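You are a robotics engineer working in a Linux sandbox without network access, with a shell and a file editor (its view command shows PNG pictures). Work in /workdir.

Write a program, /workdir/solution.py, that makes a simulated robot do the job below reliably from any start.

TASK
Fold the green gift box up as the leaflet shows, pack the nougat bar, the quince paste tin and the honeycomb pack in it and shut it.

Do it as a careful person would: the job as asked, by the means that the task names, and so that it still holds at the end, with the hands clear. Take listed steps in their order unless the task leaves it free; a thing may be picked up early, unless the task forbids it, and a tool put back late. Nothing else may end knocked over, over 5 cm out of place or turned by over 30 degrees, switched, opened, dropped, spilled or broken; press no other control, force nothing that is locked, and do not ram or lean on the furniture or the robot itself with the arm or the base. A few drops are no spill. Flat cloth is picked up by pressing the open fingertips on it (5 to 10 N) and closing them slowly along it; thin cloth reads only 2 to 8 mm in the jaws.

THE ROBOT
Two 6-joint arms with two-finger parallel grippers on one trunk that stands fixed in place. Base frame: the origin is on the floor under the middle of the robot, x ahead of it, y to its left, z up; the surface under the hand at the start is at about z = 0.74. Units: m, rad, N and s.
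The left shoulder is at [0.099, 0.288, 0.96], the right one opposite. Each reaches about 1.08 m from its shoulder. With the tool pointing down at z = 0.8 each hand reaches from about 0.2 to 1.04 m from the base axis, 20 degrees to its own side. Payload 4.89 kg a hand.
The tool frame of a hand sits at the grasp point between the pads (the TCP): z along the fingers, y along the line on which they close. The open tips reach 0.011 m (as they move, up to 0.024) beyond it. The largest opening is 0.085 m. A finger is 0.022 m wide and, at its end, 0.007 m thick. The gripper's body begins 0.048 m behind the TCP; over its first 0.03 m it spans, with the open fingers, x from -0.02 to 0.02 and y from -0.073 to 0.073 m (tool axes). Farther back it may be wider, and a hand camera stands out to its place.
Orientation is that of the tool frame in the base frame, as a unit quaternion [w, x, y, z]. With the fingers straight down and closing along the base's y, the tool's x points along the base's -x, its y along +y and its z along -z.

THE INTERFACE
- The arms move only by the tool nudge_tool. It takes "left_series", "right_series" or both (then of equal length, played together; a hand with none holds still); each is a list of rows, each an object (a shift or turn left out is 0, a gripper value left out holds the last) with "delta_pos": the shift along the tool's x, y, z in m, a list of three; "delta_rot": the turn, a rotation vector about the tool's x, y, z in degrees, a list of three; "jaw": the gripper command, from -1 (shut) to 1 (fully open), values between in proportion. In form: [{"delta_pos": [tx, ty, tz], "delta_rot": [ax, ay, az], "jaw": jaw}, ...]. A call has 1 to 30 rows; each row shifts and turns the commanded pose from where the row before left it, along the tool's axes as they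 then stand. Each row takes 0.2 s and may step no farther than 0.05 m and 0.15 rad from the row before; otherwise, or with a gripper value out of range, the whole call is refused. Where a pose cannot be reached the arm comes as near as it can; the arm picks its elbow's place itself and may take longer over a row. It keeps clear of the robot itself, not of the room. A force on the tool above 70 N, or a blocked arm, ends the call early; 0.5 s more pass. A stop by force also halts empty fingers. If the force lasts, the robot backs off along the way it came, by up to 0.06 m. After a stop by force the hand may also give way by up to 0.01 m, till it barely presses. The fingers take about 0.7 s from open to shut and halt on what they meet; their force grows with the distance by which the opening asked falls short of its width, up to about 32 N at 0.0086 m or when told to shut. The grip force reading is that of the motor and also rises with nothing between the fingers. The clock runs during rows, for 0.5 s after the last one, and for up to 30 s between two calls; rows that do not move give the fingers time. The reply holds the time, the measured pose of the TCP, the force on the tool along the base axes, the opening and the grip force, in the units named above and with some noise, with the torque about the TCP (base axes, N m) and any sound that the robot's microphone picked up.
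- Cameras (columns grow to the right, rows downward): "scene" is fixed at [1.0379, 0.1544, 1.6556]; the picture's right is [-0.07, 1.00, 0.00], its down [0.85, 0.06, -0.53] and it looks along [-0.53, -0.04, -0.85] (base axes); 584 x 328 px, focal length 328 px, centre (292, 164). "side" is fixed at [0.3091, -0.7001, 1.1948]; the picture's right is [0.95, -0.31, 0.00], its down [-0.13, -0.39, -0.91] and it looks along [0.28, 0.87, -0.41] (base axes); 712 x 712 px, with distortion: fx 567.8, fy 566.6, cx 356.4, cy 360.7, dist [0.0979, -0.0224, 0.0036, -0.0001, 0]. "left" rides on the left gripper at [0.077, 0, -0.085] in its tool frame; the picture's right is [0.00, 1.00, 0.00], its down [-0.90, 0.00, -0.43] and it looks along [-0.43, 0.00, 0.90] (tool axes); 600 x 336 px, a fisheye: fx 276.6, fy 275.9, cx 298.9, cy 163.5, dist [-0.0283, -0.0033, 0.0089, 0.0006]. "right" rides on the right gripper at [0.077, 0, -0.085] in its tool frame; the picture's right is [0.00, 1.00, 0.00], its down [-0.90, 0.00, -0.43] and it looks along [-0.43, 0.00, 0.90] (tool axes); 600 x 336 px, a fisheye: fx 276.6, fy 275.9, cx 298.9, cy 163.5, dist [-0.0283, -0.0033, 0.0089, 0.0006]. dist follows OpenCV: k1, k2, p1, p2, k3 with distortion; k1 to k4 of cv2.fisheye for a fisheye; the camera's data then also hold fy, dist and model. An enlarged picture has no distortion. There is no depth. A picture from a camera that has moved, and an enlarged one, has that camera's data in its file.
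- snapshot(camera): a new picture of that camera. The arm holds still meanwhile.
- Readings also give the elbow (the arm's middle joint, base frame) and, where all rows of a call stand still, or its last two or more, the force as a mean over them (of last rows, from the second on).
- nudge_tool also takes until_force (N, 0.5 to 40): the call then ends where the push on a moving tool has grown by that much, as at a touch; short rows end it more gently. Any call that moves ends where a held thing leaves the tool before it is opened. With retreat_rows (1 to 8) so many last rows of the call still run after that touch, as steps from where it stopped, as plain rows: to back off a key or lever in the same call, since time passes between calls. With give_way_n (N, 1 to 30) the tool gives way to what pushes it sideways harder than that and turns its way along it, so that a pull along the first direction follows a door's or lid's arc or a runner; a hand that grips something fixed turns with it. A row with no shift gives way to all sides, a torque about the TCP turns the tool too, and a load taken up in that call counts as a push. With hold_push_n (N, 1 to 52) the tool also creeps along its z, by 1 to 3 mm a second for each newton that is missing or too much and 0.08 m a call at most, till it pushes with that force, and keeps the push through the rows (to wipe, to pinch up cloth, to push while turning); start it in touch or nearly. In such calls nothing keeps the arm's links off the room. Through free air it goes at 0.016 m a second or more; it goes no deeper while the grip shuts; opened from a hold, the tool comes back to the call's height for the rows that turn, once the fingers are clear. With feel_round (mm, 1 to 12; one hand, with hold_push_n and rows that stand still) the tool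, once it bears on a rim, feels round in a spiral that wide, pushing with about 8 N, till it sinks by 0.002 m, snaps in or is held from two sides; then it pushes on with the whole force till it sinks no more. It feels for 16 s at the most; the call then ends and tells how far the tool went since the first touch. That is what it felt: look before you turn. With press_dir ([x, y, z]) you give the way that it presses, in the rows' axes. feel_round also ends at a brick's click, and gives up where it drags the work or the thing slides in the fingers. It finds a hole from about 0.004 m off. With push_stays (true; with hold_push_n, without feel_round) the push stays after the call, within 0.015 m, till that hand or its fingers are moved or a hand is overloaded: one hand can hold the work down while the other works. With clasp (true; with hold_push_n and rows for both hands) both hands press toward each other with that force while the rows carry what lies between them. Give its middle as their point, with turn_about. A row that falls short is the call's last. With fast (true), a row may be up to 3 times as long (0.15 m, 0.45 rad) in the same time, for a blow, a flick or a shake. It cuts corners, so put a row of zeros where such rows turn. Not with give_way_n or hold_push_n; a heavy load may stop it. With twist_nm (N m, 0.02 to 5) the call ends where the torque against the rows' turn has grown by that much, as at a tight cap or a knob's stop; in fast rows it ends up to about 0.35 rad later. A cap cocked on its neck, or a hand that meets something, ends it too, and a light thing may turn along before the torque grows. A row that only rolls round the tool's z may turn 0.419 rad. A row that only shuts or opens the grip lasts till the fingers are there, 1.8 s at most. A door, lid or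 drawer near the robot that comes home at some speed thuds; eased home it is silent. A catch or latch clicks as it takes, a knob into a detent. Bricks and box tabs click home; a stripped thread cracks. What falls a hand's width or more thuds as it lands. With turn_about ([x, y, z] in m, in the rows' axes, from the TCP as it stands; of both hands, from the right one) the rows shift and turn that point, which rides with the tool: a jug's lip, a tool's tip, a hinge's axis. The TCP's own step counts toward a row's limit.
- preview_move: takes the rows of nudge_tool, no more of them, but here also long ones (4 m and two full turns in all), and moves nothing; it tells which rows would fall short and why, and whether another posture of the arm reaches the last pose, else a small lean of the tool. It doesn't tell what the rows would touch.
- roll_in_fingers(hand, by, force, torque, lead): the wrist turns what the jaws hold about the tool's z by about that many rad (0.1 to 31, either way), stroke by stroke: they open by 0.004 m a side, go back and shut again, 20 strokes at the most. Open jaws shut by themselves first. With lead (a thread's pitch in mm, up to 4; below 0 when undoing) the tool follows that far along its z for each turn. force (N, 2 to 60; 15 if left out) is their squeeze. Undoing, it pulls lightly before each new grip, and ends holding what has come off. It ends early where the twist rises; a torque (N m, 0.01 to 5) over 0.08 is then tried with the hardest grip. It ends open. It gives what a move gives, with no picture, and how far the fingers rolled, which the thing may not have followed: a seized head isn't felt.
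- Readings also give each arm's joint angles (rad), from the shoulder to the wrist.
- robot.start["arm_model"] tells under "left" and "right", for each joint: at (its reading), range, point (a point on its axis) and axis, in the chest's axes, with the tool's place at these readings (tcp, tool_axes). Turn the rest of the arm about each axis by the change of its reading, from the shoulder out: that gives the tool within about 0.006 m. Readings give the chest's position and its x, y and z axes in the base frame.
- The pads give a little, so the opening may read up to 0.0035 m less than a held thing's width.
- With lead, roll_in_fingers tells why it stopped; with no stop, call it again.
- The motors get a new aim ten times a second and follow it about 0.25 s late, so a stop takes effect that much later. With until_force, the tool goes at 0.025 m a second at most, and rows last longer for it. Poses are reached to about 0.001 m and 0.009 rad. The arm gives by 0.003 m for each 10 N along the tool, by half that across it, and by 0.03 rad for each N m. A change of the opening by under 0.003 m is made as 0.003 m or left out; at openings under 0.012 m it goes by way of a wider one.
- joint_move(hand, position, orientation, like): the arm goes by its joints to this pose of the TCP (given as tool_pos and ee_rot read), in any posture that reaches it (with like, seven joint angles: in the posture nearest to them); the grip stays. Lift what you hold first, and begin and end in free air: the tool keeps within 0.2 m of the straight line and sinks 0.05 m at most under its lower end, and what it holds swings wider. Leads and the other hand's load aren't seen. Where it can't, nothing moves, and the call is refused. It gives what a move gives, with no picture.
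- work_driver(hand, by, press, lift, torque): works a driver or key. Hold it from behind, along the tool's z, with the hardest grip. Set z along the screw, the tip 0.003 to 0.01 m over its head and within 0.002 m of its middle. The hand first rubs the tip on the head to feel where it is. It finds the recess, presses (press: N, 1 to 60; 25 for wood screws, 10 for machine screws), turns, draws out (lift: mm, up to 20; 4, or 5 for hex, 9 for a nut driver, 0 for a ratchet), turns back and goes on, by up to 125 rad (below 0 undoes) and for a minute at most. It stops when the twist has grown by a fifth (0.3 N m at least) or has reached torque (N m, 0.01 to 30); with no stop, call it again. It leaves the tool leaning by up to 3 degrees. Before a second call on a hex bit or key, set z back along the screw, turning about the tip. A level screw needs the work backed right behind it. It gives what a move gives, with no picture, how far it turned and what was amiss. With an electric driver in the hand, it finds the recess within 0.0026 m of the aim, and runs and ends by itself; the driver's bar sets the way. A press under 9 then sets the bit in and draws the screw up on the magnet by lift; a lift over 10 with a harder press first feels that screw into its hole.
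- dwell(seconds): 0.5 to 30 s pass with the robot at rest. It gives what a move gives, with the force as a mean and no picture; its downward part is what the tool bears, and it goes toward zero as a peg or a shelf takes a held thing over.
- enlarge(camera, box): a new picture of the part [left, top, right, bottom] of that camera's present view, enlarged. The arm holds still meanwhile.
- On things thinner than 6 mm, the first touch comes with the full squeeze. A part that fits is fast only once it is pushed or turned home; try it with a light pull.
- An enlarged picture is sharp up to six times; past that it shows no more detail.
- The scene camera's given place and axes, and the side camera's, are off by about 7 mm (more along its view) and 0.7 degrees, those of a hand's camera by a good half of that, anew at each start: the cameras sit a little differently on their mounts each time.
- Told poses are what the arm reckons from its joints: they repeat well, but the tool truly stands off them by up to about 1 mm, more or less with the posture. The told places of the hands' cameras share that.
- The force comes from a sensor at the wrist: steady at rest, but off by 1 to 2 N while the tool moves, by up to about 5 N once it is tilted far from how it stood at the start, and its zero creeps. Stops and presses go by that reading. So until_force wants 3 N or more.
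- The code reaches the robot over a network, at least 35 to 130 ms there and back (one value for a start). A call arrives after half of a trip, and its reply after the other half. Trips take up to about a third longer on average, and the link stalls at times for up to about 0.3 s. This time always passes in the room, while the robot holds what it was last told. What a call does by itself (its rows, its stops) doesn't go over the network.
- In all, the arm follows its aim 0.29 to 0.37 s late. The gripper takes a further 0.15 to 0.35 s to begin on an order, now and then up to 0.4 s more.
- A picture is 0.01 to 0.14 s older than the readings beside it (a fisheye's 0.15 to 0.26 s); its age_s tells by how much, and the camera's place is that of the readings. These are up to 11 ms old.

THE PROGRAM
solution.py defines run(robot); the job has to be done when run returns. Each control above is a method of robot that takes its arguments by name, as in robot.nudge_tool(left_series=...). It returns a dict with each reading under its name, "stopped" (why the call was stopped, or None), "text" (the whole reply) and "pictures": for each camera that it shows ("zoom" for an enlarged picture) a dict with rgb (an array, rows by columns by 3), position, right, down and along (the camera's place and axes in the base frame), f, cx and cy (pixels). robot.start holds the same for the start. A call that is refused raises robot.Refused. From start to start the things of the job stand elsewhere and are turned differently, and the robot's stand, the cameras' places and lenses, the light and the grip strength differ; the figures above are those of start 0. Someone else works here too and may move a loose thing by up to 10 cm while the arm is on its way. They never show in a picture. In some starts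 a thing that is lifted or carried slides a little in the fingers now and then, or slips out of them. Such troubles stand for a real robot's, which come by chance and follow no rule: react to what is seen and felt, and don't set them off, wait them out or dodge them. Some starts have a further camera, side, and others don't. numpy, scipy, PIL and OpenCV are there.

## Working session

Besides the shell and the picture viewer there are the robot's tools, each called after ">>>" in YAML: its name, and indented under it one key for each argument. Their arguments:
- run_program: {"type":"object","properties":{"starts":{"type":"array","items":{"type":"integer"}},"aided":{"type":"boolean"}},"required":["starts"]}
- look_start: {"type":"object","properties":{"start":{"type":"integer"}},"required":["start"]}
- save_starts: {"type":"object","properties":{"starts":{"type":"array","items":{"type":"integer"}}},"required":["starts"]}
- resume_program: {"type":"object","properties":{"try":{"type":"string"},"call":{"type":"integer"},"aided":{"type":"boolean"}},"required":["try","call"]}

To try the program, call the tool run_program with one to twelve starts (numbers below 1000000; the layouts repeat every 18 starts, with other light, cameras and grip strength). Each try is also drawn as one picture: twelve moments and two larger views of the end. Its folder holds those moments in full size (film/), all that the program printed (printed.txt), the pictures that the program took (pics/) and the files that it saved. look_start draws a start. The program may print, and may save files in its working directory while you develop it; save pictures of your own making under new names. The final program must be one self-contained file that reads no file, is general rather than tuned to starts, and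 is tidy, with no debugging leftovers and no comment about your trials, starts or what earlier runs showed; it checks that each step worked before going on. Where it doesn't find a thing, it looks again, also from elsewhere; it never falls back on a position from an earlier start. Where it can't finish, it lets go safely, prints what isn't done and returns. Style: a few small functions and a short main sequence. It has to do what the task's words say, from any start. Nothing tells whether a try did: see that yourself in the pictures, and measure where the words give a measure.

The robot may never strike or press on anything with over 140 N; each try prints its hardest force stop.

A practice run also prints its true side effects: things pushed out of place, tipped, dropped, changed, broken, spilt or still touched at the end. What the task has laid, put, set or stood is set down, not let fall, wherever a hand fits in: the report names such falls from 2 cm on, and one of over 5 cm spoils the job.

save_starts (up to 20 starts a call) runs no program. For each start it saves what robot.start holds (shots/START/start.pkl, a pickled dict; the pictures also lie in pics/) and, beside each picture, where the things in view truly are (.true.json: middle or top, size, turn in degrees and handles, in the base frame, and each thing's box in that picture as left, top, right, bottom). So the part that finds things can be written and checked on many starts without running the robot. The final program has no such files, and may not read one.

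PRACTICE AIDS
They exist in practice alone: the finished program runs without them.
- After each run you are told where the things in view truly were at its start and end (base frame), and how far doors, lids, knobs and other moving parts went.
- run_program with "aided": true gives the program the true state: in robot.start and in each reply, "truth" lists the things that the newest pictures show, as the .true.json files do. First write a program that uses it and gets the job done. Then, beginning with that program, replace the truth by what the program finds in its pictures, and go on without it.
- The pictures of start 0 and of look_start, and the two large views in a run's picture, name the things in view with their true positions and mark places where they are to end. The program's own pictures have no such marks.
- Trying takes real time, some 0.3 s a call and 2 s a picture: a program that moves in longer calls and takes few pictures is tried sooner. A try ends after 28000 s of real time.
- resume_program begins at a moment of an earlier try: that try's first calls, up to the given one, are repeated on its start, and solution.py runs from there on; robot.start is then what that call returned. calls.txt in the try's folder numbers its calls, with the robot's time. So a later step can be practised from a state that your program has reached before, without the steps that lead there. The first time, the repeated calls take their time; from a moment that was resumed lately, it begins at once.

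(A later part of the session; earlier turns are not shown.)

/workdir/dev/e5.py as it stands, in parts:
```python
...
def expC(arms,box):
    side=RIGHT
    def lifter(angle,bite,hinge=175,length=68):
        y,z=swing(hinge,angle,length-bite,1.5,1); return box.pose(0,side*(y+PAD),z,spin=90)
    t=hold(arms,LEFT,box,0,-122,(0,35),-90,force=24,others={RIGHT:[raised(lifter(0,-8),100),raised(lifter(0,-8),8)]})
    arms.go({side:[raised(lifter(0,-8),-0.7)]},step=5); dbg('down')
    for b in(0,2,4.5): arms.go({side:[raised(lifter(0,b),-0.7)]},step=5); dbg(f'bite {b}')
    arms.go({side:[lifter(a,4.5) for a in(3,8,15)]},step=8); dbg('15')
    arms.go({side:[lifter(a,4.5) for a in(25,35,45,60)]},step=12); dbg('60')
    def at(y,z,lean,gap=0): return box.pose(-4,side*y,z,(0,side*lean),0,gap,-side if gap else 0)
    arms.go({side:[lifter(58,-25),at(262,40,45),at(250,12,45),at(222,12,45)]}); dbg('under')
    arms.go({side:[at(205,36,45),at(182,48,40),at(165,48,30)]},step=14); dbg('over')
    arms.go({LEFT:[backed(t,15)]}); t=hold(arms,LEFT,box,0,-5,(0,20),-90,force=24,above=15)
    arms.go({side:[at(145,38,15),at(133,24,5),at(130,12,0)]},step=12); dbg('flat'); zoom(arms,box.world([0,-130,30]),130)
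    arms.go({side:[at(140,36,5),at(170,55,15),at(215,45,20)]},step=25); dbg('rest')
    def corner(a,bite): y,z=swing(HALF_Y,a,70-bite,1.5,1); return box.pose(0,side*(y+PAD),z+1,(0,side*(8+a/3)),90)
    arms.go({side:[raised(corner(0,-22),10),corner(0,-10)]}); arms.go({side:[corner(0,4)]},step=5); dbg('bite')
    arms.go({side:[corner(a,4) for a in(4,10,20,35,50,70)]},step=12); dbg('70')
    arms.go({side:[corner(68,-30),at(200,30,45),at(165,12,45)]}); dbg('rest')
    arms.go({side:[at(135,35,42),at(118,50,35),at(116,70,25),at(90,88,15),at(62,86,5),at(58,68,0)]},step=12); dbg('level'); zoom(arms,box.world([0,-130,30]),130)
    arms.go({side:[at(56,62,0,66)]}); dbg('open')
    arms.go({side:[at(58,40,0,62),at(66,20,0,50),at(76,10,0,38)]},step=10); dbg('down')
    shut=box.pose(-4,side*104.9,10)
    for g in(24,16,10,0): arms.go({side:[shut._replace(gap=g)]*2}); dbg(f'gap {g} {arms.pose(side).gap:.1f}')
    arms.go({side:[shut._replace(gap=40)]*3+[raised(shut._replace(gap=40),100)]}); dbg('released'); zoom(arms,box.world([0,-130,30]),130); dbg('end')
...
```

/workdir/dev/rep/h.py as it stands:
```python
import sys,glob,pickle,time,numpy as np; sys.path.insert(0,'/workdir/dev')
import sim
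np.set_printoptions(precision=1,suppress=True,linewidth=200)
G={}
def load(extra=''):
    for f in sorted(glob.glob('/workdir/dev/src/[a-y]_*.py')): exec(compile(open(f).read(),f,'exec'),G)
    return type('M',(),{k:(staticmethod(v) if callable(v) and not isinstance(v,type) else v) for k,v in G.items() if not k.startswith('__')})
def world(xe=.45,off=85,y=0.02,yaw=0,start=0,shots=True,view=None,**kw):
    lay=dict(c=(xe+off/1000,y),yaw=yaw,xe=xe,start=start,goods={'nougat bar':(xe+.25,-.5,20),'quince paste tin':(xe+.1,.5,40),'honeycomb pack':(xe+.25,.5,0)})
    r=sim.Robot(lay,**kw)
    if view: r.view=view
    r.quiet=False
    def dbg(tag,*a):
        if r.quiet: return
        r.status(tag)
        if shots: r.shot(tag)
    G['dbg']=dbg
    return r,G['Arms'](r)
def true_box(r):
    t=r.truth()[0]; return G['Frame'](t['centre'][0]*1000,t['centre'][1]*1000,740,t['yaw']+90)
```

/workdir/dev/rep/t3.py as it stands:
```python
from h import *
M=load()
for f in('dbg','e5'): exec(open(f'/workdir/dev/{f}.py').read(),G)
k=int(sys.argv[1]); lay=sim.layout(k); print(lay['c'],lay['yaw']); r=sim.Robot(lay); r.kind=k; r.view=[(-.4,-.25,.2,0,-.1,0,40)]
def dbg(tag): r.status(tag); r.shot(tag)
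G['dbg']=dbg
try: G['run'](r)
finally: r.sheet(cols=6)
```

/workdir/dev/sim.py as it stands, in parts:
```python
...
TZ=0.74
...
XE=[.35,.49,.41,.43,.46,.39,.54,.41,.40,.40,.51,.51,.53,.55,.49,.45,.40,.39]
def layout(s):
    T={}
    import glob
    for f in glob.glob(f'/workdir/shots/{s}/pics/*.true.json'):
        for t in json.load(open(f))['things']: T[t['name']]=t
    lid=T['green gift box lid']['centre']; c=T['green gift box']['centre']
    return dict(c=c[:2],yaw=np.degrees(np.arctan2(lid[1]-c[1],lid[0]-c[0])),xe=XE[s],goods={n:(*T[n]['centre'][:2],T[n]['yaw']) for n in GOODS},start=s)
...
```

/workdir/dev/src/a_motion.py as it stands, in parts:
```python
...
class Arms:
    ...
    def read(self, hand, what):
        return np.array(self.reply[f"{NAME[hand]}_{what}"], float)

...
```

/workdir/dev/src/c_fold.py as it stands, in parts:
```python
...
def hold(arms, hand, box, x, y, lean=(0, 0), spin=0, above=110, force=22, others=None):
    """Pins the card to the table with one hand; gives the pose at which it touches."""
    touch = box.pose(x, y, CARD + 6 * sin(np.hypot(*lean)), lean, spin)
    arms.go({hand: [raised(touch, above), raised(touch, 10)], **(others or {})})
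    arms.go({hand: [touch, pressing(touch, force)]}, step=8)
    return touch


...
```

```bash
cd /workdir; cat dev/sim.py; cat dev/sheet.py dev/cam.py
```

```text
"""Local replica: floating compliant 2F-85 grippers + creased blank."""
import mujoco, numpy as np, pickle, json, cv2, copy
from scipy.spatial.transform import Rotation as Rot
TZ=0.74
def q2R(q): return Rot.from_quat([q[1],q[2],q[3],q[0]]).as_matrix()
def R2q(R): x,y,z,w=Rot.from_matrix(R).as_quat(); return np.array([w,x,y,z])
def S(*v): return ' '.join('%.6g'%x for x in np.ravel(v))
def mm(*v): return S(np.ravel(v)/1000)
def rect(x0,x1,y0,y1): return [(x0,y0),(x1,y0),(x1,y1),(x0,y1)]
def panels():
    P=[('box',None,None,None,rect(-66.5,66.5,-108.3,108.3),0)]
    P.append(('front wall','box',(-66.5,0),(0,1,0),rect(-131.5,-66.5,-105,105),210))
    P.append(('back wall','box',(66.5,0),(0,-1,0),rect(66.5,131.5,-105,105),210))
    P.append(('lid','back wall',(131.5,0),(0,-1,0),rect(131.5,261.3,-97.4,97.4),195))
    arc=[(297.5+22*np.sin(a),70+22*np.cos(a)) for a in np.linspace(0,np.pi/2,4)]
    P.append(('tuck flap','lid',(261.3,0),(0,-1,0),[(261.3,92)]+arc+[(x,-y) for x,y in arc[::-1]]+[(261.3,-92)],184))
    for n,s in(('left',1),('right',-1)):
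        f=lambda L,sx=1:[(sx*x,s*y) for x,y in L]
        ear=[(69,105),(130,105),(126,141),(113,166.5),(72,166.5),(69,163.5)]
        P.append((n+' front ear','front wall',(-100,s*105),(s,0,0),f(ear,-1),61))
        P.append((n+' back ear','back wall',(100,s*105),(s,0,0),f(ear),61))
        P.append((n+' outer wall','box',(0,s*108.3),(s,0,0),f(rect(-68,68,108.3,173.3)),133))
        P.append((n+' wall top',n+' outer wall',(0,s*173.3),(s,0,0),f(rect(-64,64,173.3,180.1)),128))
        P.append((n+' inner wall',n+' wall top',(0,s*180.1),(s,0,0),f([(-64,180.1),(64,180.1),(61,243.0),(-61,243.0)]),128))
        P.append((n+' lid wing','lid',(195,s*97.4),(s,0,0),f([(134,97.4),(136,108),(143,120),(160,137),(200,152.5),(235,152.5),(255,97.4)]),121))
    return P
PAN=panels()
GOODS={'nougat bar':((150,52,18),'.7 .1 .12',0.15),'quince paste tin':((95,55,18),'.85 .7 .15',0.11),'honeycomb pack':((85,55,18),'.9 .9 .88',0.09)}
def box_xml(c,yaw,mu):
    meshes=[]
    def body(name):
        n,par,piv,ax,poly,L=[p for p in PAN if p[0]==name][0]; poly=np.array(poly,float)
        o=np.array(piv if piv else (0,0),float)
        pp=[p for p in PAN if p[0]==par]; po=np.array(pp[0][2] if pp and pp[0][2] else (0,0),float)
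        area=abs(np.sum(poly[:,0]*np.roll(poly[:,1],1)-poly[:,1]*np.roll(poly[:,0],1)))/2e6
        if par is None: x=f'<body name="{n}" pos="{S(c[0],c[1],TZ+.0015)}" euler="0 0 {np.radians(yaw)}"><freejoint name="box"/>'
        else: x=f'<body name="{n}" pos="{mm(*(o-po),0)}"><joint name="{n}" axis="{S(ax)}" damping="{0.003*L/100}" armature="2e-5" stiffness="1" frictionloss="{0.055*L/210}" solimpfriction=".995 .999 .001" solreffriction=".004 1" range="-1.6 3.1"/>'
        q=poly-o; col={'box':'.25 .55 .35'}.get(n,'.45 .75 .4' if 'ear' in n or 'wing' in n or 'tuck' in n else '.2 .6 .55' if 'inner' in n else '.3 .62 .4')
        a=f'name="{n}" class="card" rgba="{col} 1" mass="{area*0.48}" friction="{mu}"'
        if len(q)==4 and 'inner' not in n: x+=f'<geom {a} type="box" pos="{mm(*q.mean(0),0)}" size="{mm(*np.ptp(q,axis=0)/2,1.5)}"/>'
        else:
            meshes.append(f'<mesh name="{n}" vertex="{mm([[*v,z] for v in q for z in(-1.5,1.5)])}"/>'); x+=f'<geom {a} type="mesh" mesh="{n}"/>'
        return x+''.join(body(p[0]) for p in PAN if p[1]==n)+'</body>'
    return body('box'),''.join(meshes)
def bar(name,a,b,hx,ht):
    a,b=np.array(a,float),np.array(b,float); d=b-a
    return f'<geom name="{name}" class="grip" type="box" pos="{mm(0,*(a+b)/2)}" size="{mm(hx,ht,np.linalg.norm(d)/2)}" euler="{-np.arctan2(d[0],d[1])} 0 0"/>'
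def grip_xml(h):
    def finger(s,q):
        n=f'{h}_{s}'
        return f'''<body quat="{q}" gravcomp="1"><body name="{n}_driver" pos="0 .0306 .0549" gravcomp="1"><joint name="{n}_d" axis="1 0 0" range="0 .9" armature=".005" damping=".1" solimplimit=".95 .99 .001" solreflimit=".005 1"/>{bar(n+'_driver',(0,0),(34,-6),9,7)}
<body name="{n}_coupler" pos="0 .0315 -.0061" gravcomp="1"><joint name="{n}_c" axis="1 0 0" range="-1.57 0" armature=".001" solimplimit=".95 .99 .001" solreflimit=".005 1"/>{bar(n+'_coupler',(0,-3),(6.5,53),9,5.5)}</body></body>
<body name="{n}_spring" pos="0 .0132 .0609" gravcomp="1"><joint name="{n}_s" axis="1 0 0" range="-.2967 .9" armature=".001" stiffness=".05" springref="2.62" damping=".00125"/>{bar(n+'_link',(-3,-3),(40,47.5),19.5,6)}
<body name="{n}_follower" pos="0 .055 .0375" gravcomp="1"><joint name="{n}_f" axis="1 0 0" pos="0 -.018 .0065" range="-.8727 .8727" armature=".001"/>{bar(n+'_knuckle',(4,-3),(-21,9),13.5,6)}
<geom name="{n}_bracket" class="grip" type="mesh" mesh="bracket"/>
<geom name="{n}_pad" class="grip" type="box" size=".0108 .0035 .01875" pos="0 -.022 .03227" rgba=".1 .1 .1 1"/></body></body></body>'''
    b=-0.1393
    return f'''<body name="{h}_car" gravcomp="1"><freejoint name="{h}_car"/><inertial pos="0 0 0" mass="1e5" diaginertia="1e4 1e4 1e4"/>
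<body name="{h}_tool" gravcomp="1"><inertial pos="0 0 0" mass="2" diaginertia=".02 .02 .02"/>
<joint name="{h}_x" type="slide" axis="1 0 0" stiffness="5500" damping="150"/><joint type="slide" axis="0 1 0" stiffness="5500" damping="150"/><joint type="slide" axis="0 0 1" stiffness="2700" damping="110"/>
<joint axis="1 0 0" stiffness="33" damping="1.5"/><joint axis="0 1 0" stiffness="33" damping="1.5"/><joint axis="0 0 1" stiffness="33" damping="1.5"/>
<body gravcomp="1"><geom name="{h}_body" class="grip" type="cylinder" size=".0375 .022" pos="0 0 -.122"/><geom name="{h}_palm" class="grip" type="box" size=".030 .037 .018" pos="0 0 -.082"/>
<geom name="{h}_wrist" class="grip" type="cylinder" size=".042 .075" pos="0 0 -.22" rgba=".6 .62 .66 1"/>
<geom name="{h}_cam" class="grip" type="box" size=".017 .019 .016" pos=".083 0 -.098" euler="0 -.445 0" rgba=".3 .3 .45 1"/><geom name="{h}_stalk" class="grip" type="capsule" size=".008" fromto=".08 0 -.105 .035 0 -.14"/>
<geom name="{h}_back" class="grip" type="box" size=".012 .016 .02" pos="-.051 0 -.095"/></body>
<body pos="0 0 {b}" gravcomp="1">{finger('p','1 0 0 0')}{finger('m','0 0 0 1')}</body></body></body>'''
def build(lay,mu):
    bx,meshes=box_xml(lay['c'],lay['yaw'],mu)
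    pad=[[x,y,z] for x in(-10.8,10.8) for y,z in((-25.5,13.5),(-18.5,13.5),(-18.5,48),(-20.3,51),(-25.5,51))]
    br=[[x,y,z] for x in(-7.5,7.5) for y,z in((-19,45),(-14.5,40),(-12.5,14),(-8,6),(-22,6))]
    g=''.join(f'<body name="{n}" pos="{S(*lay["goods"][n][:2],TZ+.009)}" euler="0 0 {np.radians(lay["goods"][n][2])}"><freejoint/><geom name="{n}" class="card" type="box" size="{mm(np.array(s)/2)}" rgba="{c} 1" mass="{m}" friction=".35"/></body>' for n,(s,c,m) in GOODS.items())
    eq=''.join(f'<connect anchor="0 0 0" body1="{h}_{s}_follower" body2="{h}_{s}_coupler" solimp=".95 .99 .001" solref=".005 1"/>' for h in('left','right') for s in'pm')
    eq+=''.join(f'<joint joint1="{h}_p_d" joint2="{h}_m_d" solimp=".95 .99 .001" solref=".005 1"/>' for h in('left','right'))
    eq+=''.join(f'<connect name="lock_{h}" site1="{h}_tab" site2="{h}_slot" active="false" solref=".01 1" solimp=".99 .999 .001"/>' for h in('left','right'))
    for h,s in(('left',1),('right',-1)):
        bx=bx.replace(f'<geom name="{h} inner wall"',f'<site name="{h}_tab" pos="{mm(0,s*63.4,0)}"/><geom name="{h} inner wall"').replace('<geom name="box"',f'<site name="{h}_slot" pos="{mm(0,s*101.5,1.6)}"/><geom name="box"')
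    xe=lay['xe']
    return f'''<mujoco><compiler angle="radian" autolimits="true"/><option timestep=".001" integrator="implicitfast" cone="elliptic" impratio="10"/>
<default><geom solref=".004 1" solimp=".97 .997 .0005"/><default class="card"><geom contype="1" conaffinity="7"/></default><default class="grip"><geom friction=".6" mass=".02" rgba=".25 .25 .27 1" contype="2" conaffinity="5"/></default></default>
<asset>{meshes}<mesh name="pad" vertex="{mm(pad)}"/><mesh name="bracket" vertex="{mm(br)}"/></asset>
<worldbody><geom name="table" type="box" pos="{xe+.4} 0 {TZ-.015}" size=".4 .7 .015" rgba=".6 .45 .3 1" friction=".35" contype="4" conaffinity="3"/><geom name="floor" type="plane" size="3 3 1" rgba=".75 .75 .75 1" contype="4" conaffinity="3"/>
<geom name="leaflet" type="box" pos="{xe+.56} 0 {TZ+.125}" size=".003 .22 .135" euler="0 .3 0" rgba=".9 .9 .95 1" contype="4" conaffinity="3"/>
<geom name="stand" type="box" pos=".06 0 .77" size=".11 .55 .03" rgba=".2 .2 .25 1" contype="4" conaffinity="3"/>
{bx}{g}{grip_xml('left').replace('class="grip"','class="grip" contype="10" conaffinity="21"')}{grip_xml('right').replace('class="grip"','class="grip" contype="18" conaffinity="13"')}</worldbody>
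<contact><pair geom1="left_p_pad" geom2="left_m_pad" solref=".004 1" solimp=".99 .999 .0005"/><pair geom1="right_p_pad" geom2="right_m_pad" solref=".004 1" solimp=".99 .999 .0005"/></contact><equality>{eq}</equality><actuator>{''.join(f'<position name="{h}_{s}" joint="{h}_{s}_d" kp="20" kv="1" forcerange="-1.5 1.5"/>' for h in('left','right') for s in 'pm')}</actuator></mujoco>'''
XE=[.35,.49,.41,.43,.46,.39,.54,.41,.40,.40,.51,.51,.53,.55,.49,.45,.40,.39]
def layout(s):
    T={}
    import glob
    for f in glob.glob(f'/workdir/shots/{s}/pics/*.true.json'):
        for t in json.load(open(f))['things']: T[t['name']]=t
    lid=T['green gift box lid']['centre']; c=T['green gift box']['centre']
    return dict(c=c[:2],yaw=np.degrees(np.arctan2(lid[1]-c[1],lid[0]-c[0])),xe=XE[s],goods={n:(*T[n]['centre'][:2],T[n]['yaw']) for n in GOODS},start=s)
class Arm:
    def __init__(s,m):
        k=[0,1,3,4,5,6]; s.q0=np.array(m['at'])[k]; s.rng=np.array(m['range'])[k]; s.pt=np.array(m['point'])[k]+[0,0,.96]; s.ax=np.array(m['axis'])[k]
        s.ax/=np.linalg.norm(s.ax,axis=1)[:,None]; s.tcp=np.array(m['tcp'])+[0,0,.96]; s.R0=Rot.from_matrix(np.array(m['tool_axes']).T).as_matrix(); s.q=s.q0.copy()
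    def fk(s,q):
        R=np.eye(3); t=np.zeros(3); pts=[]; axs=[]
        for p,a,d in zip(s.pt,s.ax,q-s.q0):
            pts.append(R@p+t); axs.append(R@a); Q=cv2.Rodrigues(a*d)[0]; t=R@(p-Q@p)+t; R=R@Q
        return R@s.tcp+t,R@s.R0,np.array(pts),np.array(axs)
    def ik(s,p,R,q=None):
        q=(s.q if q is None else q).copy()
        for i in range(25):
            P,Q,pts,axs=s.fk(q); e=np.r_[p-P,cv2.Rodrigues(R@Q.T)[0].ravel()*.3]
            if np.abs(e).max()<2e-4: break
            J=np.vstack([np.cross(axs,P-pts).T,axs.T*.3]); dq=J.T@np.linalg.solve(J@J.T+1e-4*np.eye(6),e)
            q=np.clip(q+dq*min(1,.3/np.abs(dq).max()),s.rng[:,0],s.rng[:,1])
        return q,np.linalg.norm(e)
    def caps(s,q):
        P,R,p,a=s.fk(q); w3=P-R[:,2]*.242; sh=p[0]+a[1]*((p[1]-p[0])@a[1])*-1
        return [('upper',sh,p[2]+(sh-p[0]),.055),('fore',p[2],p[3],.045),('w1',p[3],p[4],.05),('w2',p[4],w3,.048),('w3',w3+R[:,2]*-.02,P-R[:,2]*.10,.043)]
def segd(a,b,c,d):
    t=np.linspace(0,1,9)[:,None]; A=a+(b-a)*t; u=d-c; k=np.clip((A-c)@u/(u@u),0,1)[:,None]
    return np.linalg.norm(A-c-k*u,axis=1).min()
class Refused(Exception): pass
H=('left','right')
class Robot:
    Refused=Refused
    def __init__(s,lay,mu=.35,scale=1.,back=.32,noise=0.,seed=0):
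        s.lay=lay; s.m=m=mujoco.MjModel.from_xml_string(build(lay,mu)); s.d=d=mujoco.MjData(m); s.rng=np.random.default_rng(seed); s.noise=noise
        st=pickle.load(open(f'/workdir/shots/{lay["start"]}/start.pkl','rb')); s.arm={h:Arm(st['arm_model'][h]) for h in H}; s.st={k:st[k] for k in('arm_model','chest position','chest axes')}
        s.cmd={h:(np.array(st[h+'_tool_pos']),q2R(st[h+'_ee_rot'])) for h in H}; s.jaw={h:1. for h in H}; s.drv={h:0. for h in H}
        s.hn=[p[0] for p in PAN[1:]]; s.hj=np.array([m.joint(n).id for n in s.hn]); s.hq=m.jnt_qposadr[s.hj]; s.hL=np.array([p[5] for p in PAN[1:]])/210*scale; s.hmax=np.zeros(len(s.hn)); s.back=back
        s.car={h:(m.joint(h+'_car').qposadr[0],m.joint(h+'_car').dofadr[0]) for h in H}; s.tq={h:m.joint(h+'_x').qposadr[0] for h in H}
        s.aim={h:(s.cmd[h][0].copy(),s.cmd[h][1].copy()) for h in H}
        for h in H: a=s.car[h][0]; d.qpos[a:a+7]=np.r_[s.cmd[h][0],R2q(s.cmd[h][1])]
        s.gn=[m.geom(i).name for i in range(m.ngeom)]; s.touch={}; s.warn={}; s.frames=[]; s.film=None; s.trace=None; s.sounds=[]; s.calls=0; s.npic=0; s.lockF=8.
        s.crease(); s.advance(.1); s.start=s.reply(); s.start.update(s.st)
    def crease(s):
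        th=s.d.qpos[s.hq]; s.hmax=mx=np.maximum(s.hmax,th); a=np.degrees(mx)
        T=np.interp(a,[0,14,30,180],[.275,.275,.19,.185])*s.hL; ref=s.back*mx*np.clip((a-12)/16,0,1)
        k=T/np.maximum(mx-ref,np.radians(14)*(a<14)+1e-3); k=np.where(th<-.2,k*.2/np.abs(th-1e-9),k)
        s.m.jnt_stiffness[s.hj]=k; s.m.qpos_spring[s.hq]=ref
        s.d.xfrc_applied[:]=0
        for h in H:
            e=s.m.equality('lock_'+h).id; v=s.d.site(h+'_tab').xpos-s.d.site(h+'_slot').xpos; n=np.linalg.norm(v)
            if not s.d.eq_active[e] and n<.002 and s.d.time>.05: s.d.eq_active[e]=1; s.sounds.append('click')
    def advance(s,T,until=None):
        """aim follows cmd linearly over T"""
        d=s.d; n=max(1,int(round(T/.01))); a0=dict(s.aim)
        vel={h:((s.cmd[h][0]-a0[h][0])/(n*.01),cv2.Rodrigues(a0[h][1].T@s.cmd[h][1])[0].ravel()/(n*.01)) for h in H}
        qs={h:R2q(a0[h][1]) for h in H}; stop=None
        for i in range(n):
            for j,h in enumerate(H):
                a,b=s.car[h]; q=qs[h].copy(); mujoco.mju_quatIntegrate(q,vel[h][1],i*.01)
                d.qpos[a:a+3]=a0[h][0]+vel[h][0]*i*.01; d.qpos[a+3:a+7]=q; d.qvel[b:b+3]=vel[h][0]; d.qvel[b+3:b+6]=vel[h][1]
                w=(s.jaw[h]+1)/2*.0853; tgt=.86 if s.jaw[h]<=-.999 else np.arcsin(.0370/.0575)-np.arcsin((w/2-.00565)/.0575)
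                now=d.qpos[s.m.joint(h+'_p_d').qposadr[0]]; s.drv[h]=np.clip(s.drv[h]+np.clip(tgt-s.drv[h],-.0115,.0115),now-.25,now+.25); d.ctrl[2*j:2*j+2]=s.drv[h]
            mujoco.mj_step(s.m,d,10); s.crease()
            if i%4==0: s.contacts()
            if s.trace: s.trace()
            if s.film and d.time>=s.film[0]: s.film[0]+=s.film[1]; s.shot()
            if i%2==0:
                for h in H:
                    F=s.force(h,vel[h][0])
                    if np.linalg.norm(F)>70: stop='force'
                    if until and np.linalg.norm(vel[h][0])>1e-5 and -(F-until[1][h])@vel[h][0]/np.linalg.norm(vel[h][0])>until[0]: stop='touch'
                if stop: break
        f=(i+1)*.01
        for h in H: s.aim[h]=(a0[h][0]+vel[h][0]*f,a0[h][1]@cv2.Rodrigues(vel[h][1]*f)[0])
        if stop: s.cmd=dict(s.aim); s.contacts()
        return stop
    def force(s,h,v=None):
        d=s.d; F=np.zeros(3); f=np.zeros(6); own=s.m.body(h+'_car').id; root=s.m.body_rootid[s.m.geom_bodyid]
        if d.ncon:
            g=d.contact.geom; r=root[g]==own
            for i in np.nonzero(r[:,0]!=r[:,1])[0]:
                mujoco.mj_contactForce(s.m,d,i,f); w=d.contact.frame[i].reshape(3,3).T@f[:3]; F+=w if r[i,1] else -w
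        return F
    def contacts(s):
        d=s.d; f=np.zeros(6); acc={}
        for i,(a,b) in enumerate(d.contact.geom):
            A,B=s.gn[a],s.gn[b]
            if '_' not in A: A,B=B,A
            if '_' in A or 'leaflet' in(A,B) or (A in GOODS)!=(B in GOODS) and 'table' not in(A,B):
                mujoco.mj_contactForce(s.m,d,i,f)
                k=(A.replace('_p_','_').replace('_m_','_'),B); acc[k]=acc.get(k,0)+f[0]
        for k,v in acc.items():
            if v>.05 and k[0][:5]!=k[1][:5] or v>.05 and '_' not in k[1]: s.touch[k]=max(s.touch.get(k,0),v)
    def check_arms(s):
        C={}
        for h in H:
            A=s.arm[h]; A.q,e=A.ik(*s.cmd[h]); C[h]=A.caps(A.q)
            if e>.002: s.warn['reach '+h]=(round(e,3),s.cmd[h][0].round(3).tolist(),A.q.round(2).tolist())
            if abs(np.sin(A.q[4]))<.25: s.warn['singular '+h]=A.q.round(2).tolist()
            for n,a,b,r in C[h][1:4]:
                for p in(a,b):
                    if p[2]-r<TZ+.02 and p[0]+r>s.lay['xe'] or p[2]-r<.82 and p[0]-r<.18: s.warn[f'low {h} {n}']=p.round(3).tolist()
                    if p[0]+r>s.lay['xe']+.52+(p[2]-r-TZ)*.3 and p[2]-r<TZ+.28 and abs(p[1])-r<.25: s.warn[f'leaflet {h} {n}']=p.round(3).tolist()
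            for n,a,b,r in C[h][3:]:
                for n2,a2,b2,r2 in C[h][:1+(n=='w3')]:
                    if segd(a,b,a2,b2)-r-r2<.01: s.warn[f'self {h} {n} {n2}']=A.q.round(2).tolist()
        for n,a,b,r in C['left']:
            for n2,a2,b2,r2 in C['right']:
                g=segd(a,b,a2,b2)-r-r2
                if g<.03: s.warn[f'arms {n}-{n2}']=min(round(g,3),s.warn.get(f'arms {n}-{n2}',1))
    def width(s,h):
        f=lambda k:s.d.body(f'{h}_{k}_follower').xpos+s.d.body(f'{h}_{k}_follower').xmat.reshape(3,3)@[0,-.0255,.032]
        return float((f('p')-f('m'))@s.d.body(h+'_tool').xmat.reshape(3,3)[:,1])
    def angles(s): return dict(zip(s.hn,np.degrees(s.d.qpos[s.hq])))
    def truth(s):
        T=[]
        for n in['box']+list(GOODS):
            b=s.d.body(n); R=b.xmat.reshape(3,3); yaw=np.degrees(np.arctan2(R[1,0],R[0,0]))
            T.append(dict(name='green gift box' if n=='box' else n,centre=b.xpos.round(4).tolist(),yaw=round(yaw-90*(n=='box'),1),tilt=round(np.degrees(np.arccos(min(1,R[2,2]))),1)))
        return T+[dict(name='green gift box '+n,now=a) for n,a in s.angles().items()]
    def reply(s,stop=None):
        r=dict(t=round(s.d.time,2),stopped=stop,text=' '.join(s.sounds),pictures={},truth=s.truth()); s.sounds=[]; s.calls+=1
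        for h in H:
            b=s.d.body(h+'_tool'); F=s.force(h)+s.noise*s.rng.normal(size=3)
            r.update({h+'_tool_pos':b.xpos.round(4).tolist(),h+'_ee_rot':b.xquat.round(4).tolist(),h+'_force':F.round(1).tolist(),h+'_mean force':F.round(2).tolist(),h+'_width':round(s.width(h),4),h+'_joint angles':np.insert(s.arm[h].q,2,0).tolist(),h+'_torque':[0,0,0],h+'_gripper_force':0})
        return r
    def nudge_tool(s,left_series=None,right_series=None,until_force=None,fast=False):
        ser={h:v for h,v in zip(H,(left_series,right_series)) if v}; n={len(v) for v in ser.values()}
        if len(n)!=1 or max(n)>30: raise Refused('rows')
        for v in ser.values():
            for r in v:
                dr=np.radians(r.get('delta_rot',[0,0,0])); k=3 if fast else 1
                if np.linalg.norm(r.get('delta_pos',[0]))>.05*k or np.linalg.norm(dr)>(.15*k if np.abs(dr[:2]).max()>1e-6 else .419) or abs(r.get('jaw',0))>1: raise Refused(f'row {r}')
        until=(until_force,{h:s.force(h) for h in H}) if until_force else None; stop=None
        for i in range(max(n)):
            T=.2
            for h,v in ser.items():
                r=v[i]; p,R=s.cmd[h]; dp=np.array(r.get('delta_pos',[0,0,0.]),float); dr=np.radians(np.array(r.get('delta_rot',[0,0,0.]),float))
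                s.cmd[h]=(p+R@dp,R@cv2.Rodrigues(dr)[0])
                if 'jaw' in r:
                    if not dp.any() and not dr.any() and r['jaw']!=s.jaw[h]: T=max(T,.25+abs(r['jaw']-s.jaw[h])*.35)
                    s.jaw[h]=r['jaw']
                if until: T=max(T,np.linalg.norm(dp)/.025)
            s.check_arms(); stop=s.advance(T,until)
            if stop: break
        s.advance(.5); return s.reply(stop)
    def dwell(s,seconds): s.advance(seconds); return s.reply()
    def snapshot(s,camera): s.npic+=1; return s.reply()
    def enlarge(s,camera,box): s.npic+=1; return s.reply()
    def render(s,eye,at,W=320,Hh=240,fov=40):
        eye,at=np.array(eye,float),np.array(at,float); z=at-eye; z/=np.linalg.norm(z); x=np.cross(z,[0,0,1] if abs(z[2])<.999 else[1,0,0]); x/=np.linalg.norm(x); y=np.cross(z,x)
        f=W/2/np.tan(np.radians(fov/2)); u,v=np.meshgrid(np.arange(W)-W/2,np.arange(Hh)-Hh/2); V=(u[...,None]*x+v[...,None]*y)/f+z; V/=np.linalg.norm(V,axis=2)[...,None]
        n=W*Hh; g=np.zeros(n,np.int32); dist=np.zeros(n); N=np.zeros(3*n)
        mujoco.mj_multiRay(s.m,s.d,eye,V.ravel(),None,True,s.m.body('world').id-1,g,dist,N,n,10)
        N=N.reshape(-1,3); c=s.m.geom_rgba[g,:3]*(.62+.38*(N@[-.35,.45,.82]))[:,None]; c[g<0]=1
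        im=(np.clip(c,0,1)*255).astype(np.uint8).reshape(Hh,W,3); G=g.reshape(Hh,W); D=dist.reshape(Hh,W); e=np.zeros((Hh,W),bool)
        e[1:]|=G[1:]!=G[:-1]; e[:,1:]|=G[:,1:]!=G[:,:-1]; im[e]=(im[e]*.55).astype(np.uint8)
        return im[:,:,::-1].copy()
    view=[(-.45,-.5,.42)]
    def shot(s,tag=''):
        c=s.d.body('box').xpos+[0,0,.06]
        for v in s.view:
            im=s.render(c+v[:3],c+(v[3:6] if len(v)>3 else(0,0,0)),fov=v[6] if len(v)>6 else 42); cv2.putText(im,f'{s.d.time:.1f} {tag}',(3,12),0,.42,(0,0,200),1); s.frames.append(im)
    def sheet(s,path='/workdir/pics/rep.png',cols=5):
        F=s.frames+[np.zeros_like(s.frames[0])]*(-len(s.frames)%cols)
        cv2.imwrite(path,np.vstack([np.hstack(F[i:i+cols]) for i in range(0,len(F),cols)]))
    def status(s,tag=''):
        ab=lambda n:''.join(w[0] for w in n.split()).upper() if ' ' in n else n; T=s.truth()[0]
        print(f'[{s.d.time:.0f}s] {tag} |',' '.join(f'{ab(n)}={a:.0f}' for n,a in s.angles().items() if abs(a)>.6),'| box',T['centre'],round(T['yaw']+90,1),T['tilt'],*[f'LOCK{h[0]}' for h in H if s.d.eq_active[s.m.equality('lock_'+h).id]])
        if s.touch: print('     touch:',', '.join(f"{a.replace('left','L').replace('right','R')}~{ab(b) if '_' not in b else b} {v:.1f}" for (a,b),v in s.touch.items()))
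        if s.warn: print('     WARN',s.warn)
        s.touch={}; s.warn={}
if __name__=='__main__':
    import time
    t=time.time(); r=Robot(layout(0)); print(time.time()-t)
    for j in(1,0,-.5,-1):
        t=time.time(); o=r.nudge_tool(left_series=[{'jaw':j}]); b=r.d.body('left_p_follower'); tip=b.xpos+b.xmat.reshape(3,3)@[0,-.0255,.051]
        print(j,o['left_width'],o['left_tool_pos'][2]-tip[2],o['t'],time.time()-t)
    t=time.time(); r.view=[(-.45,-.5,.62),(-.3,.35,.25,.15,.35,.28,40)]; r.shot(); print(time.time()-t); r.nudge_tool(left_series=[{'jaw':1}]); r.shot(); r.status(); r.sheet(cols=4)
import sys,glob,cv2,numpy as np
# sheet.py [run|-] [pattern] [cols] [width] [from] [to]
a=sys.argv[1:]+[None]*6
d=sorted(glob.glob('/workdir/runs/*'))[-1] if a[0] in(None,'-') else glob.glob(f'/workdir/runs/{a[0]}*')[0]
fs=sorted(glob.glob(d+'/pics/*'+(a[1] or 'zoom')+'*.png'),key=lambda f:int(f.split('/')[-1].split('_')[0]))[int(a[4] or 0):(int(a[5]) if a[5] else None)]
cols=int(a[2] or 3); W=int(a[3] or 500)
ims=[]
for f in fs:
    im=cv2.imread(f); im=cv2.resize(im,(W,int(W*im.shape[0]/im.shape[1])),interpolation=cv2.INTER_AREA); cv2.putText(im,f.split('/')[-1][:-4],(5,18),0,0.6,(0,0,255),2); ims.append(im)
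rows=[]
for i in range(0,len(ims),cols):
    r=ims[i:i+cols]; H=max(x.shape[0] for x in r); r=[np.pad(x,((0,H-x.shape[0]),(0,0),(0,0))) for x in r]+[np.zeros((H,W,3),np.uint8)]*(cols-len(r)); rows.append(np.hstack(r))
cv2.imwrite('/workdir/pics/sheet.png',np.vstack(rows)); print(d,len(fs))
import numpy as np, cv2, json
def load(path):
    d=json.load(open(path+'.json')); d['rgb']=cv2.imread(path+'.png')[:,:,::-1]
    for k in('position','right','down','along'): d[k]=np.array(d[k])
    return d
def project(pic,P):
    Q=(np.asarray(P,float)-pic['position'])@np.column_stack([pic['right'],pic['down'],pic['along']])
    x,y,z=Q[...,0],Q[...,1],Q[...,2]
    m=pic.get('model'); k=pic.get('dist')
    if m=='fisheye':
        r=np.hypot(x,y)+1e-12; t=np.arctan2(r,z); t2=t*t
        d=t*(1+t2*(k[0]+t2*(k[1]+t2*(k[2]+t2*k[3]))))/r; u,v=x*d,y*d; bad=t>1.3
    else:
        bad=z<0.01; z=np.maximum(z,0.01); u,v=x/z,y/z
        if m=='radial':
            r2=u*u+v*v; bad=bad|(r2>1.5); d=1+r2*(k[0]+r2*(k[1]+r2*k[4]))
            u,v=u*d+2*k[2]*u*v+k[3]*(r2+2*u*u),v*d+k[2]*(r2+2*v*v)+2*k[3]*u*v
    out=np.stack([pic['cx']+pic['f']*u,pic['cy']+pic.get('fy',pic['f'])*v],-1)
    out[bad]=-1e4
    return out
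```

View /workdir/pics/leaf.png

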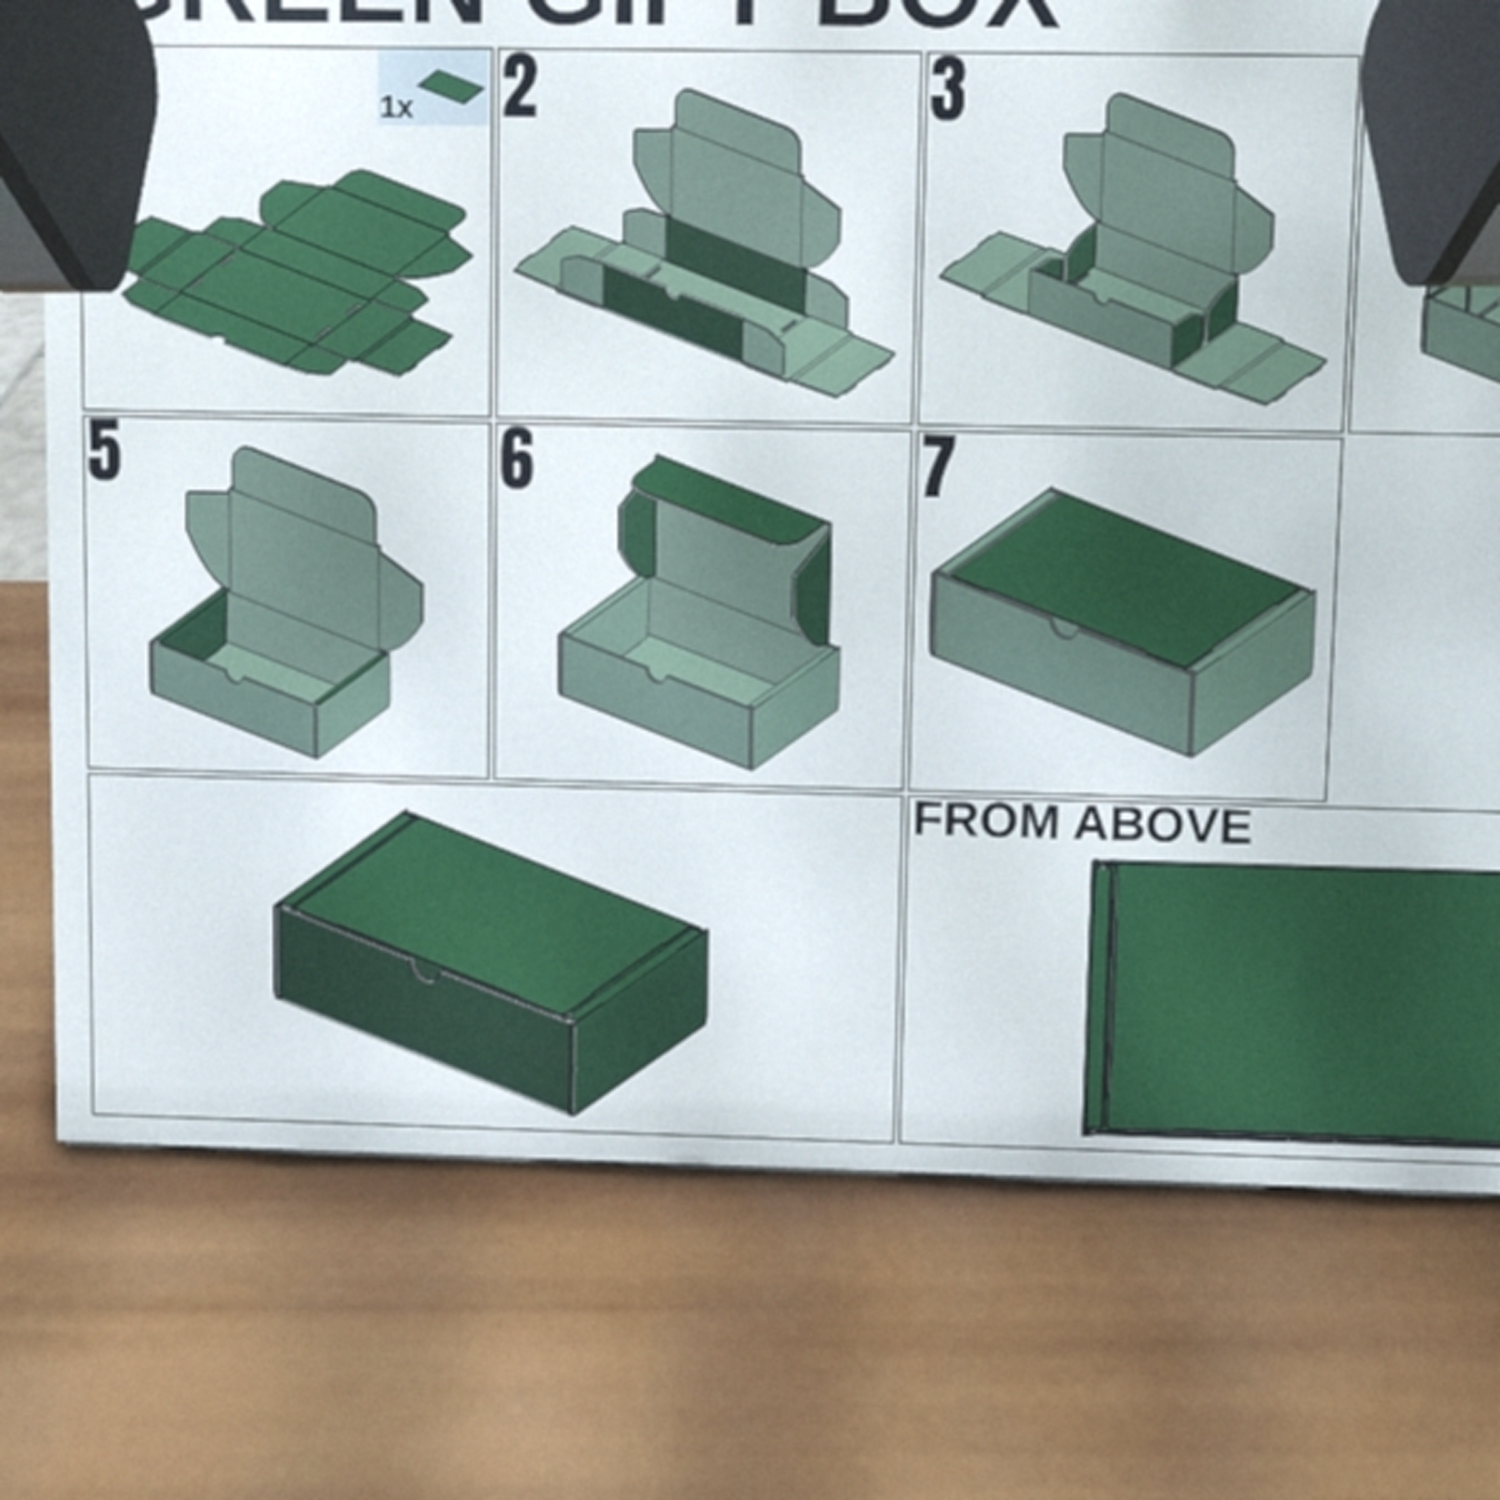

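```bash
cd /workdir; python3 - <<'E'
import re
p='dev/sim.py'; s=open(p).read()
s=s.replace('pos="{xe+.56} 0 {TZ+.125}"','pos="{lay.get("leaf",xe+.6)} 0 {TZ+.125}"')
s=s.replace("""    lid=T['green gift box lid']['centre']; c=T['green gift box']['centre']
    return dict(c=c[:2],yaw=np.degrees(np.arctan2(lid[1]-c[1],lid[0]-c[0])),xe=XE[s],""","""    c=T['green gift box']['centre']
    return dict(c=c[:2],yaw=(T['green gift box']['yaw']+270)%360-180,leaf=max(XE[s]+.6,c[0]+.42),xe=XE[s],""")
open(p,'w').write(s)
p='dev/e5.py'; s=open(p).read()
s=s.replace("t=hold(arms,LEFT,box,0,-5,(0,20),-90,force=24,above=15)","t=hold(arms,LEFT,box,0,30,(0,30),-90,force=24,above=15)")
open(p,'w').write(s)
E
python3 - <<'E'
import sys; sys.path.insert(0,'/workdir/dev'); import sim
for k in range(18):
    l=sim.layout(k); print(k,l['c'],round(l['yaw']),round(l['c'][0]-l['xe'],3))
E
cd dev/rep; time python3 t3.py 3 | cut -c1-260
```

```text
0 [0.45, 0.082] 6 0.1
1 [0.672, 0.016] -31 0.182
2 [0.668, -0.049] -117 0.258
3 [0.648, -0.067] -7 0.218
4 [0.699, 0.144] -69 0.239
5 [0.571, -0.029] -54 0.181
6 [0.728, 0.005] -47 0.188
7 [0.575, -0.001] 31 0.165
8 [0.611, -0.052] -43 0.211
9 [0.625, -0.091] 57 0.225
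10 [0.683, -0.092] 42 0.173
11 [0.626, -0.046] -3 0.116
12 [0.732, -0.09] 77 0.202
13 [0.743, 0.037] -113 0.193
14 [0.674, 0.151] 29 0.184
15 [0.657, -0.016] -6 0.207
16 [0.595, 0.123] -33 0.195
17 [0.573, 0.044] -56 0.183
[0.648, -0.067] -7.0
kind 3 [648. -67. 740.] -7.0
[6s] down |  | box [0.6481, -0.0668, 0.7415] -7.0 0.0
     touch: L_pad~ROW 33.8, R_pad~table 3.2
[7s] bite 0 |  | box [0.6481, -0.0667, 0.7415] -7.0 0.0
     touch: L_pad~ROW 33.1, R_pad~table 15.4
[7s] bite 2 |  | box [0.6482, -0.0666, 0.7415] -7.0 0.0
     touch: L_pad~ROW 33.1, R_pad~table 3.7, R_pad~RIW 11.0
[8s] bite 4.5 |  | box [0.6483, -0.0655, 0.7415] -7.0 0.0
     touch: L_pad~ROW 32.8, R_pad~RIW 14.5, R_pad~table 3.5
[9s] 15 | RWT=8 RIW=7 | box [0.6484, -0.0651, 0.7415] -7.0 0.0
     touch: L_pad~ROW 33.7, R_pad~RIW 22.2
[11s] 60 | RWT=46 RIW=14 | box [0.6484, -0.0649, 0.7415] -7.0 0.0
     touch: L_pad~ROW 31.8, R_pad~RIW 13.4
[14s] under | RWT=24 RIW=4 | box [0.6492, -0.061, 0.7415] -7.2 0.0
     touch: L_pad~ROW 32.2, R_pad~RIW 1.6, R_bracket~RIW 35.6
[16s] over | RWT=93 RIW=10 | box [0.649, -0.0617, 0.7415] -7.1 0.0
     touch: L_pad~ROW 31.5, R_bracket~RIW 26.4, R_pad~RIW 3.1
[21s] flat | RWT=95 RIW=13 | box [0.6634, -0.0172, 0.7415] -10.2 0.0
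     touch: R_pad~RIW 1.8, L_pad~ROW 5.4, L inner wall~HP 0.4, R_bracket~RIW 5.0, L_pad~box 32.6, R_knuckle~RIW 44.1, R_coupler~RIW 19.5
[23s] rest | ROW=2 RWT=48 RIW=3 | box [0.6634, -0.0172, 0.7415] -10.2 0.0
     touch: L_pad~box 31.7, R_coupler~RIW 13.9, R_knuckle~RIW 5.8, R_bracket~RIW 0.7
[27s] bite | ROW=1 RWT=45 RIW=1 | box [0.6635, -0.0171, 0.7415] -10.1 0.0
     touch: L_pad~box 31.9, R_pad~table 15.6, L inner wall~HP 0.1
[29s] 70 | ROW=11 RWT=63 RIW=5 | box [0.6637, -0.0171, 0.7415] -10.1 0.0
     touch: L_pad~box 31.5, L inner wall~HP 0.2, R_pad~RIW 1.6
[32s] rest | RWT=47 RIW=2 | box [0.6636, -0.017, 0.7415] -10.1 0.0
     touch: L_pad~box 31.5
[36s] level | ROW=46 RWT=105 RIW=9 | box [0.6637, -0.017, 0.7415] -10.2 0.0
     touch: L_pad~box 31.4, R_bracket~RIW 2.0, R_pad~RIW 3.6, L inner wall~HP 0.1
[37s] open | ROW=39 RWT=115 RIW=8 | box [0.6637, -0.017, 0.7415] -10.2 0.0
     touch: L_pad~box 31.3, R_pad~RIW 3.1
[38s] down | RWT=156 RIW=16 | box [0.6636, -0.0171, 0.7415] -10.2 0.0
     touch: L_pad~box 31.3, R_pad~RIW 4.6
[39s] gap 24 22.7 | RWT=155 RIW=13 | box [0.6636, -0.0171, 0.7415] -10.2 0.0
     touch: L_pad~box 31.3, R_pad~RIW 6.1
[40s] gap 16 14.3 | RWT=155 RIW=12 | box [0.6636, -0.0171, 0.7415] -10.2 0.0
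     touch: L_pad~box 31.5, R_pad~RIW 4.4
[41s] gap 10 8.1 | RWT=155 RIW=11 | box [0.6636, -0.0171, 0.7415] -10.2 0.0
     touch: L_pad~box 31.4, R_pad~RIW 6.1
[42s] gap 0 0.6 | RWT=153 RIW=9 | box [0.6636, -0.0171, 0.7415] -10.2 0.0
     touch: L_pad~box 31.3, R_pad~RIW 5.9
[44s] released | ROW=19 RWT=81 RIW=4 | box [0.6636, -0.0171, 0.7415] -10.2 0.0
     touch: L_pad~box 31.4, R_pad~RIW 5.2, R_bracket~RIW 1.8
[44s] end | ROW=19 RWT=81 RIW=4 | box [0.6636, -0.0171, 0.7415] -10.2 0.0
real	0m8.655s
user	0m8.750s
sys	0m0.087s
```

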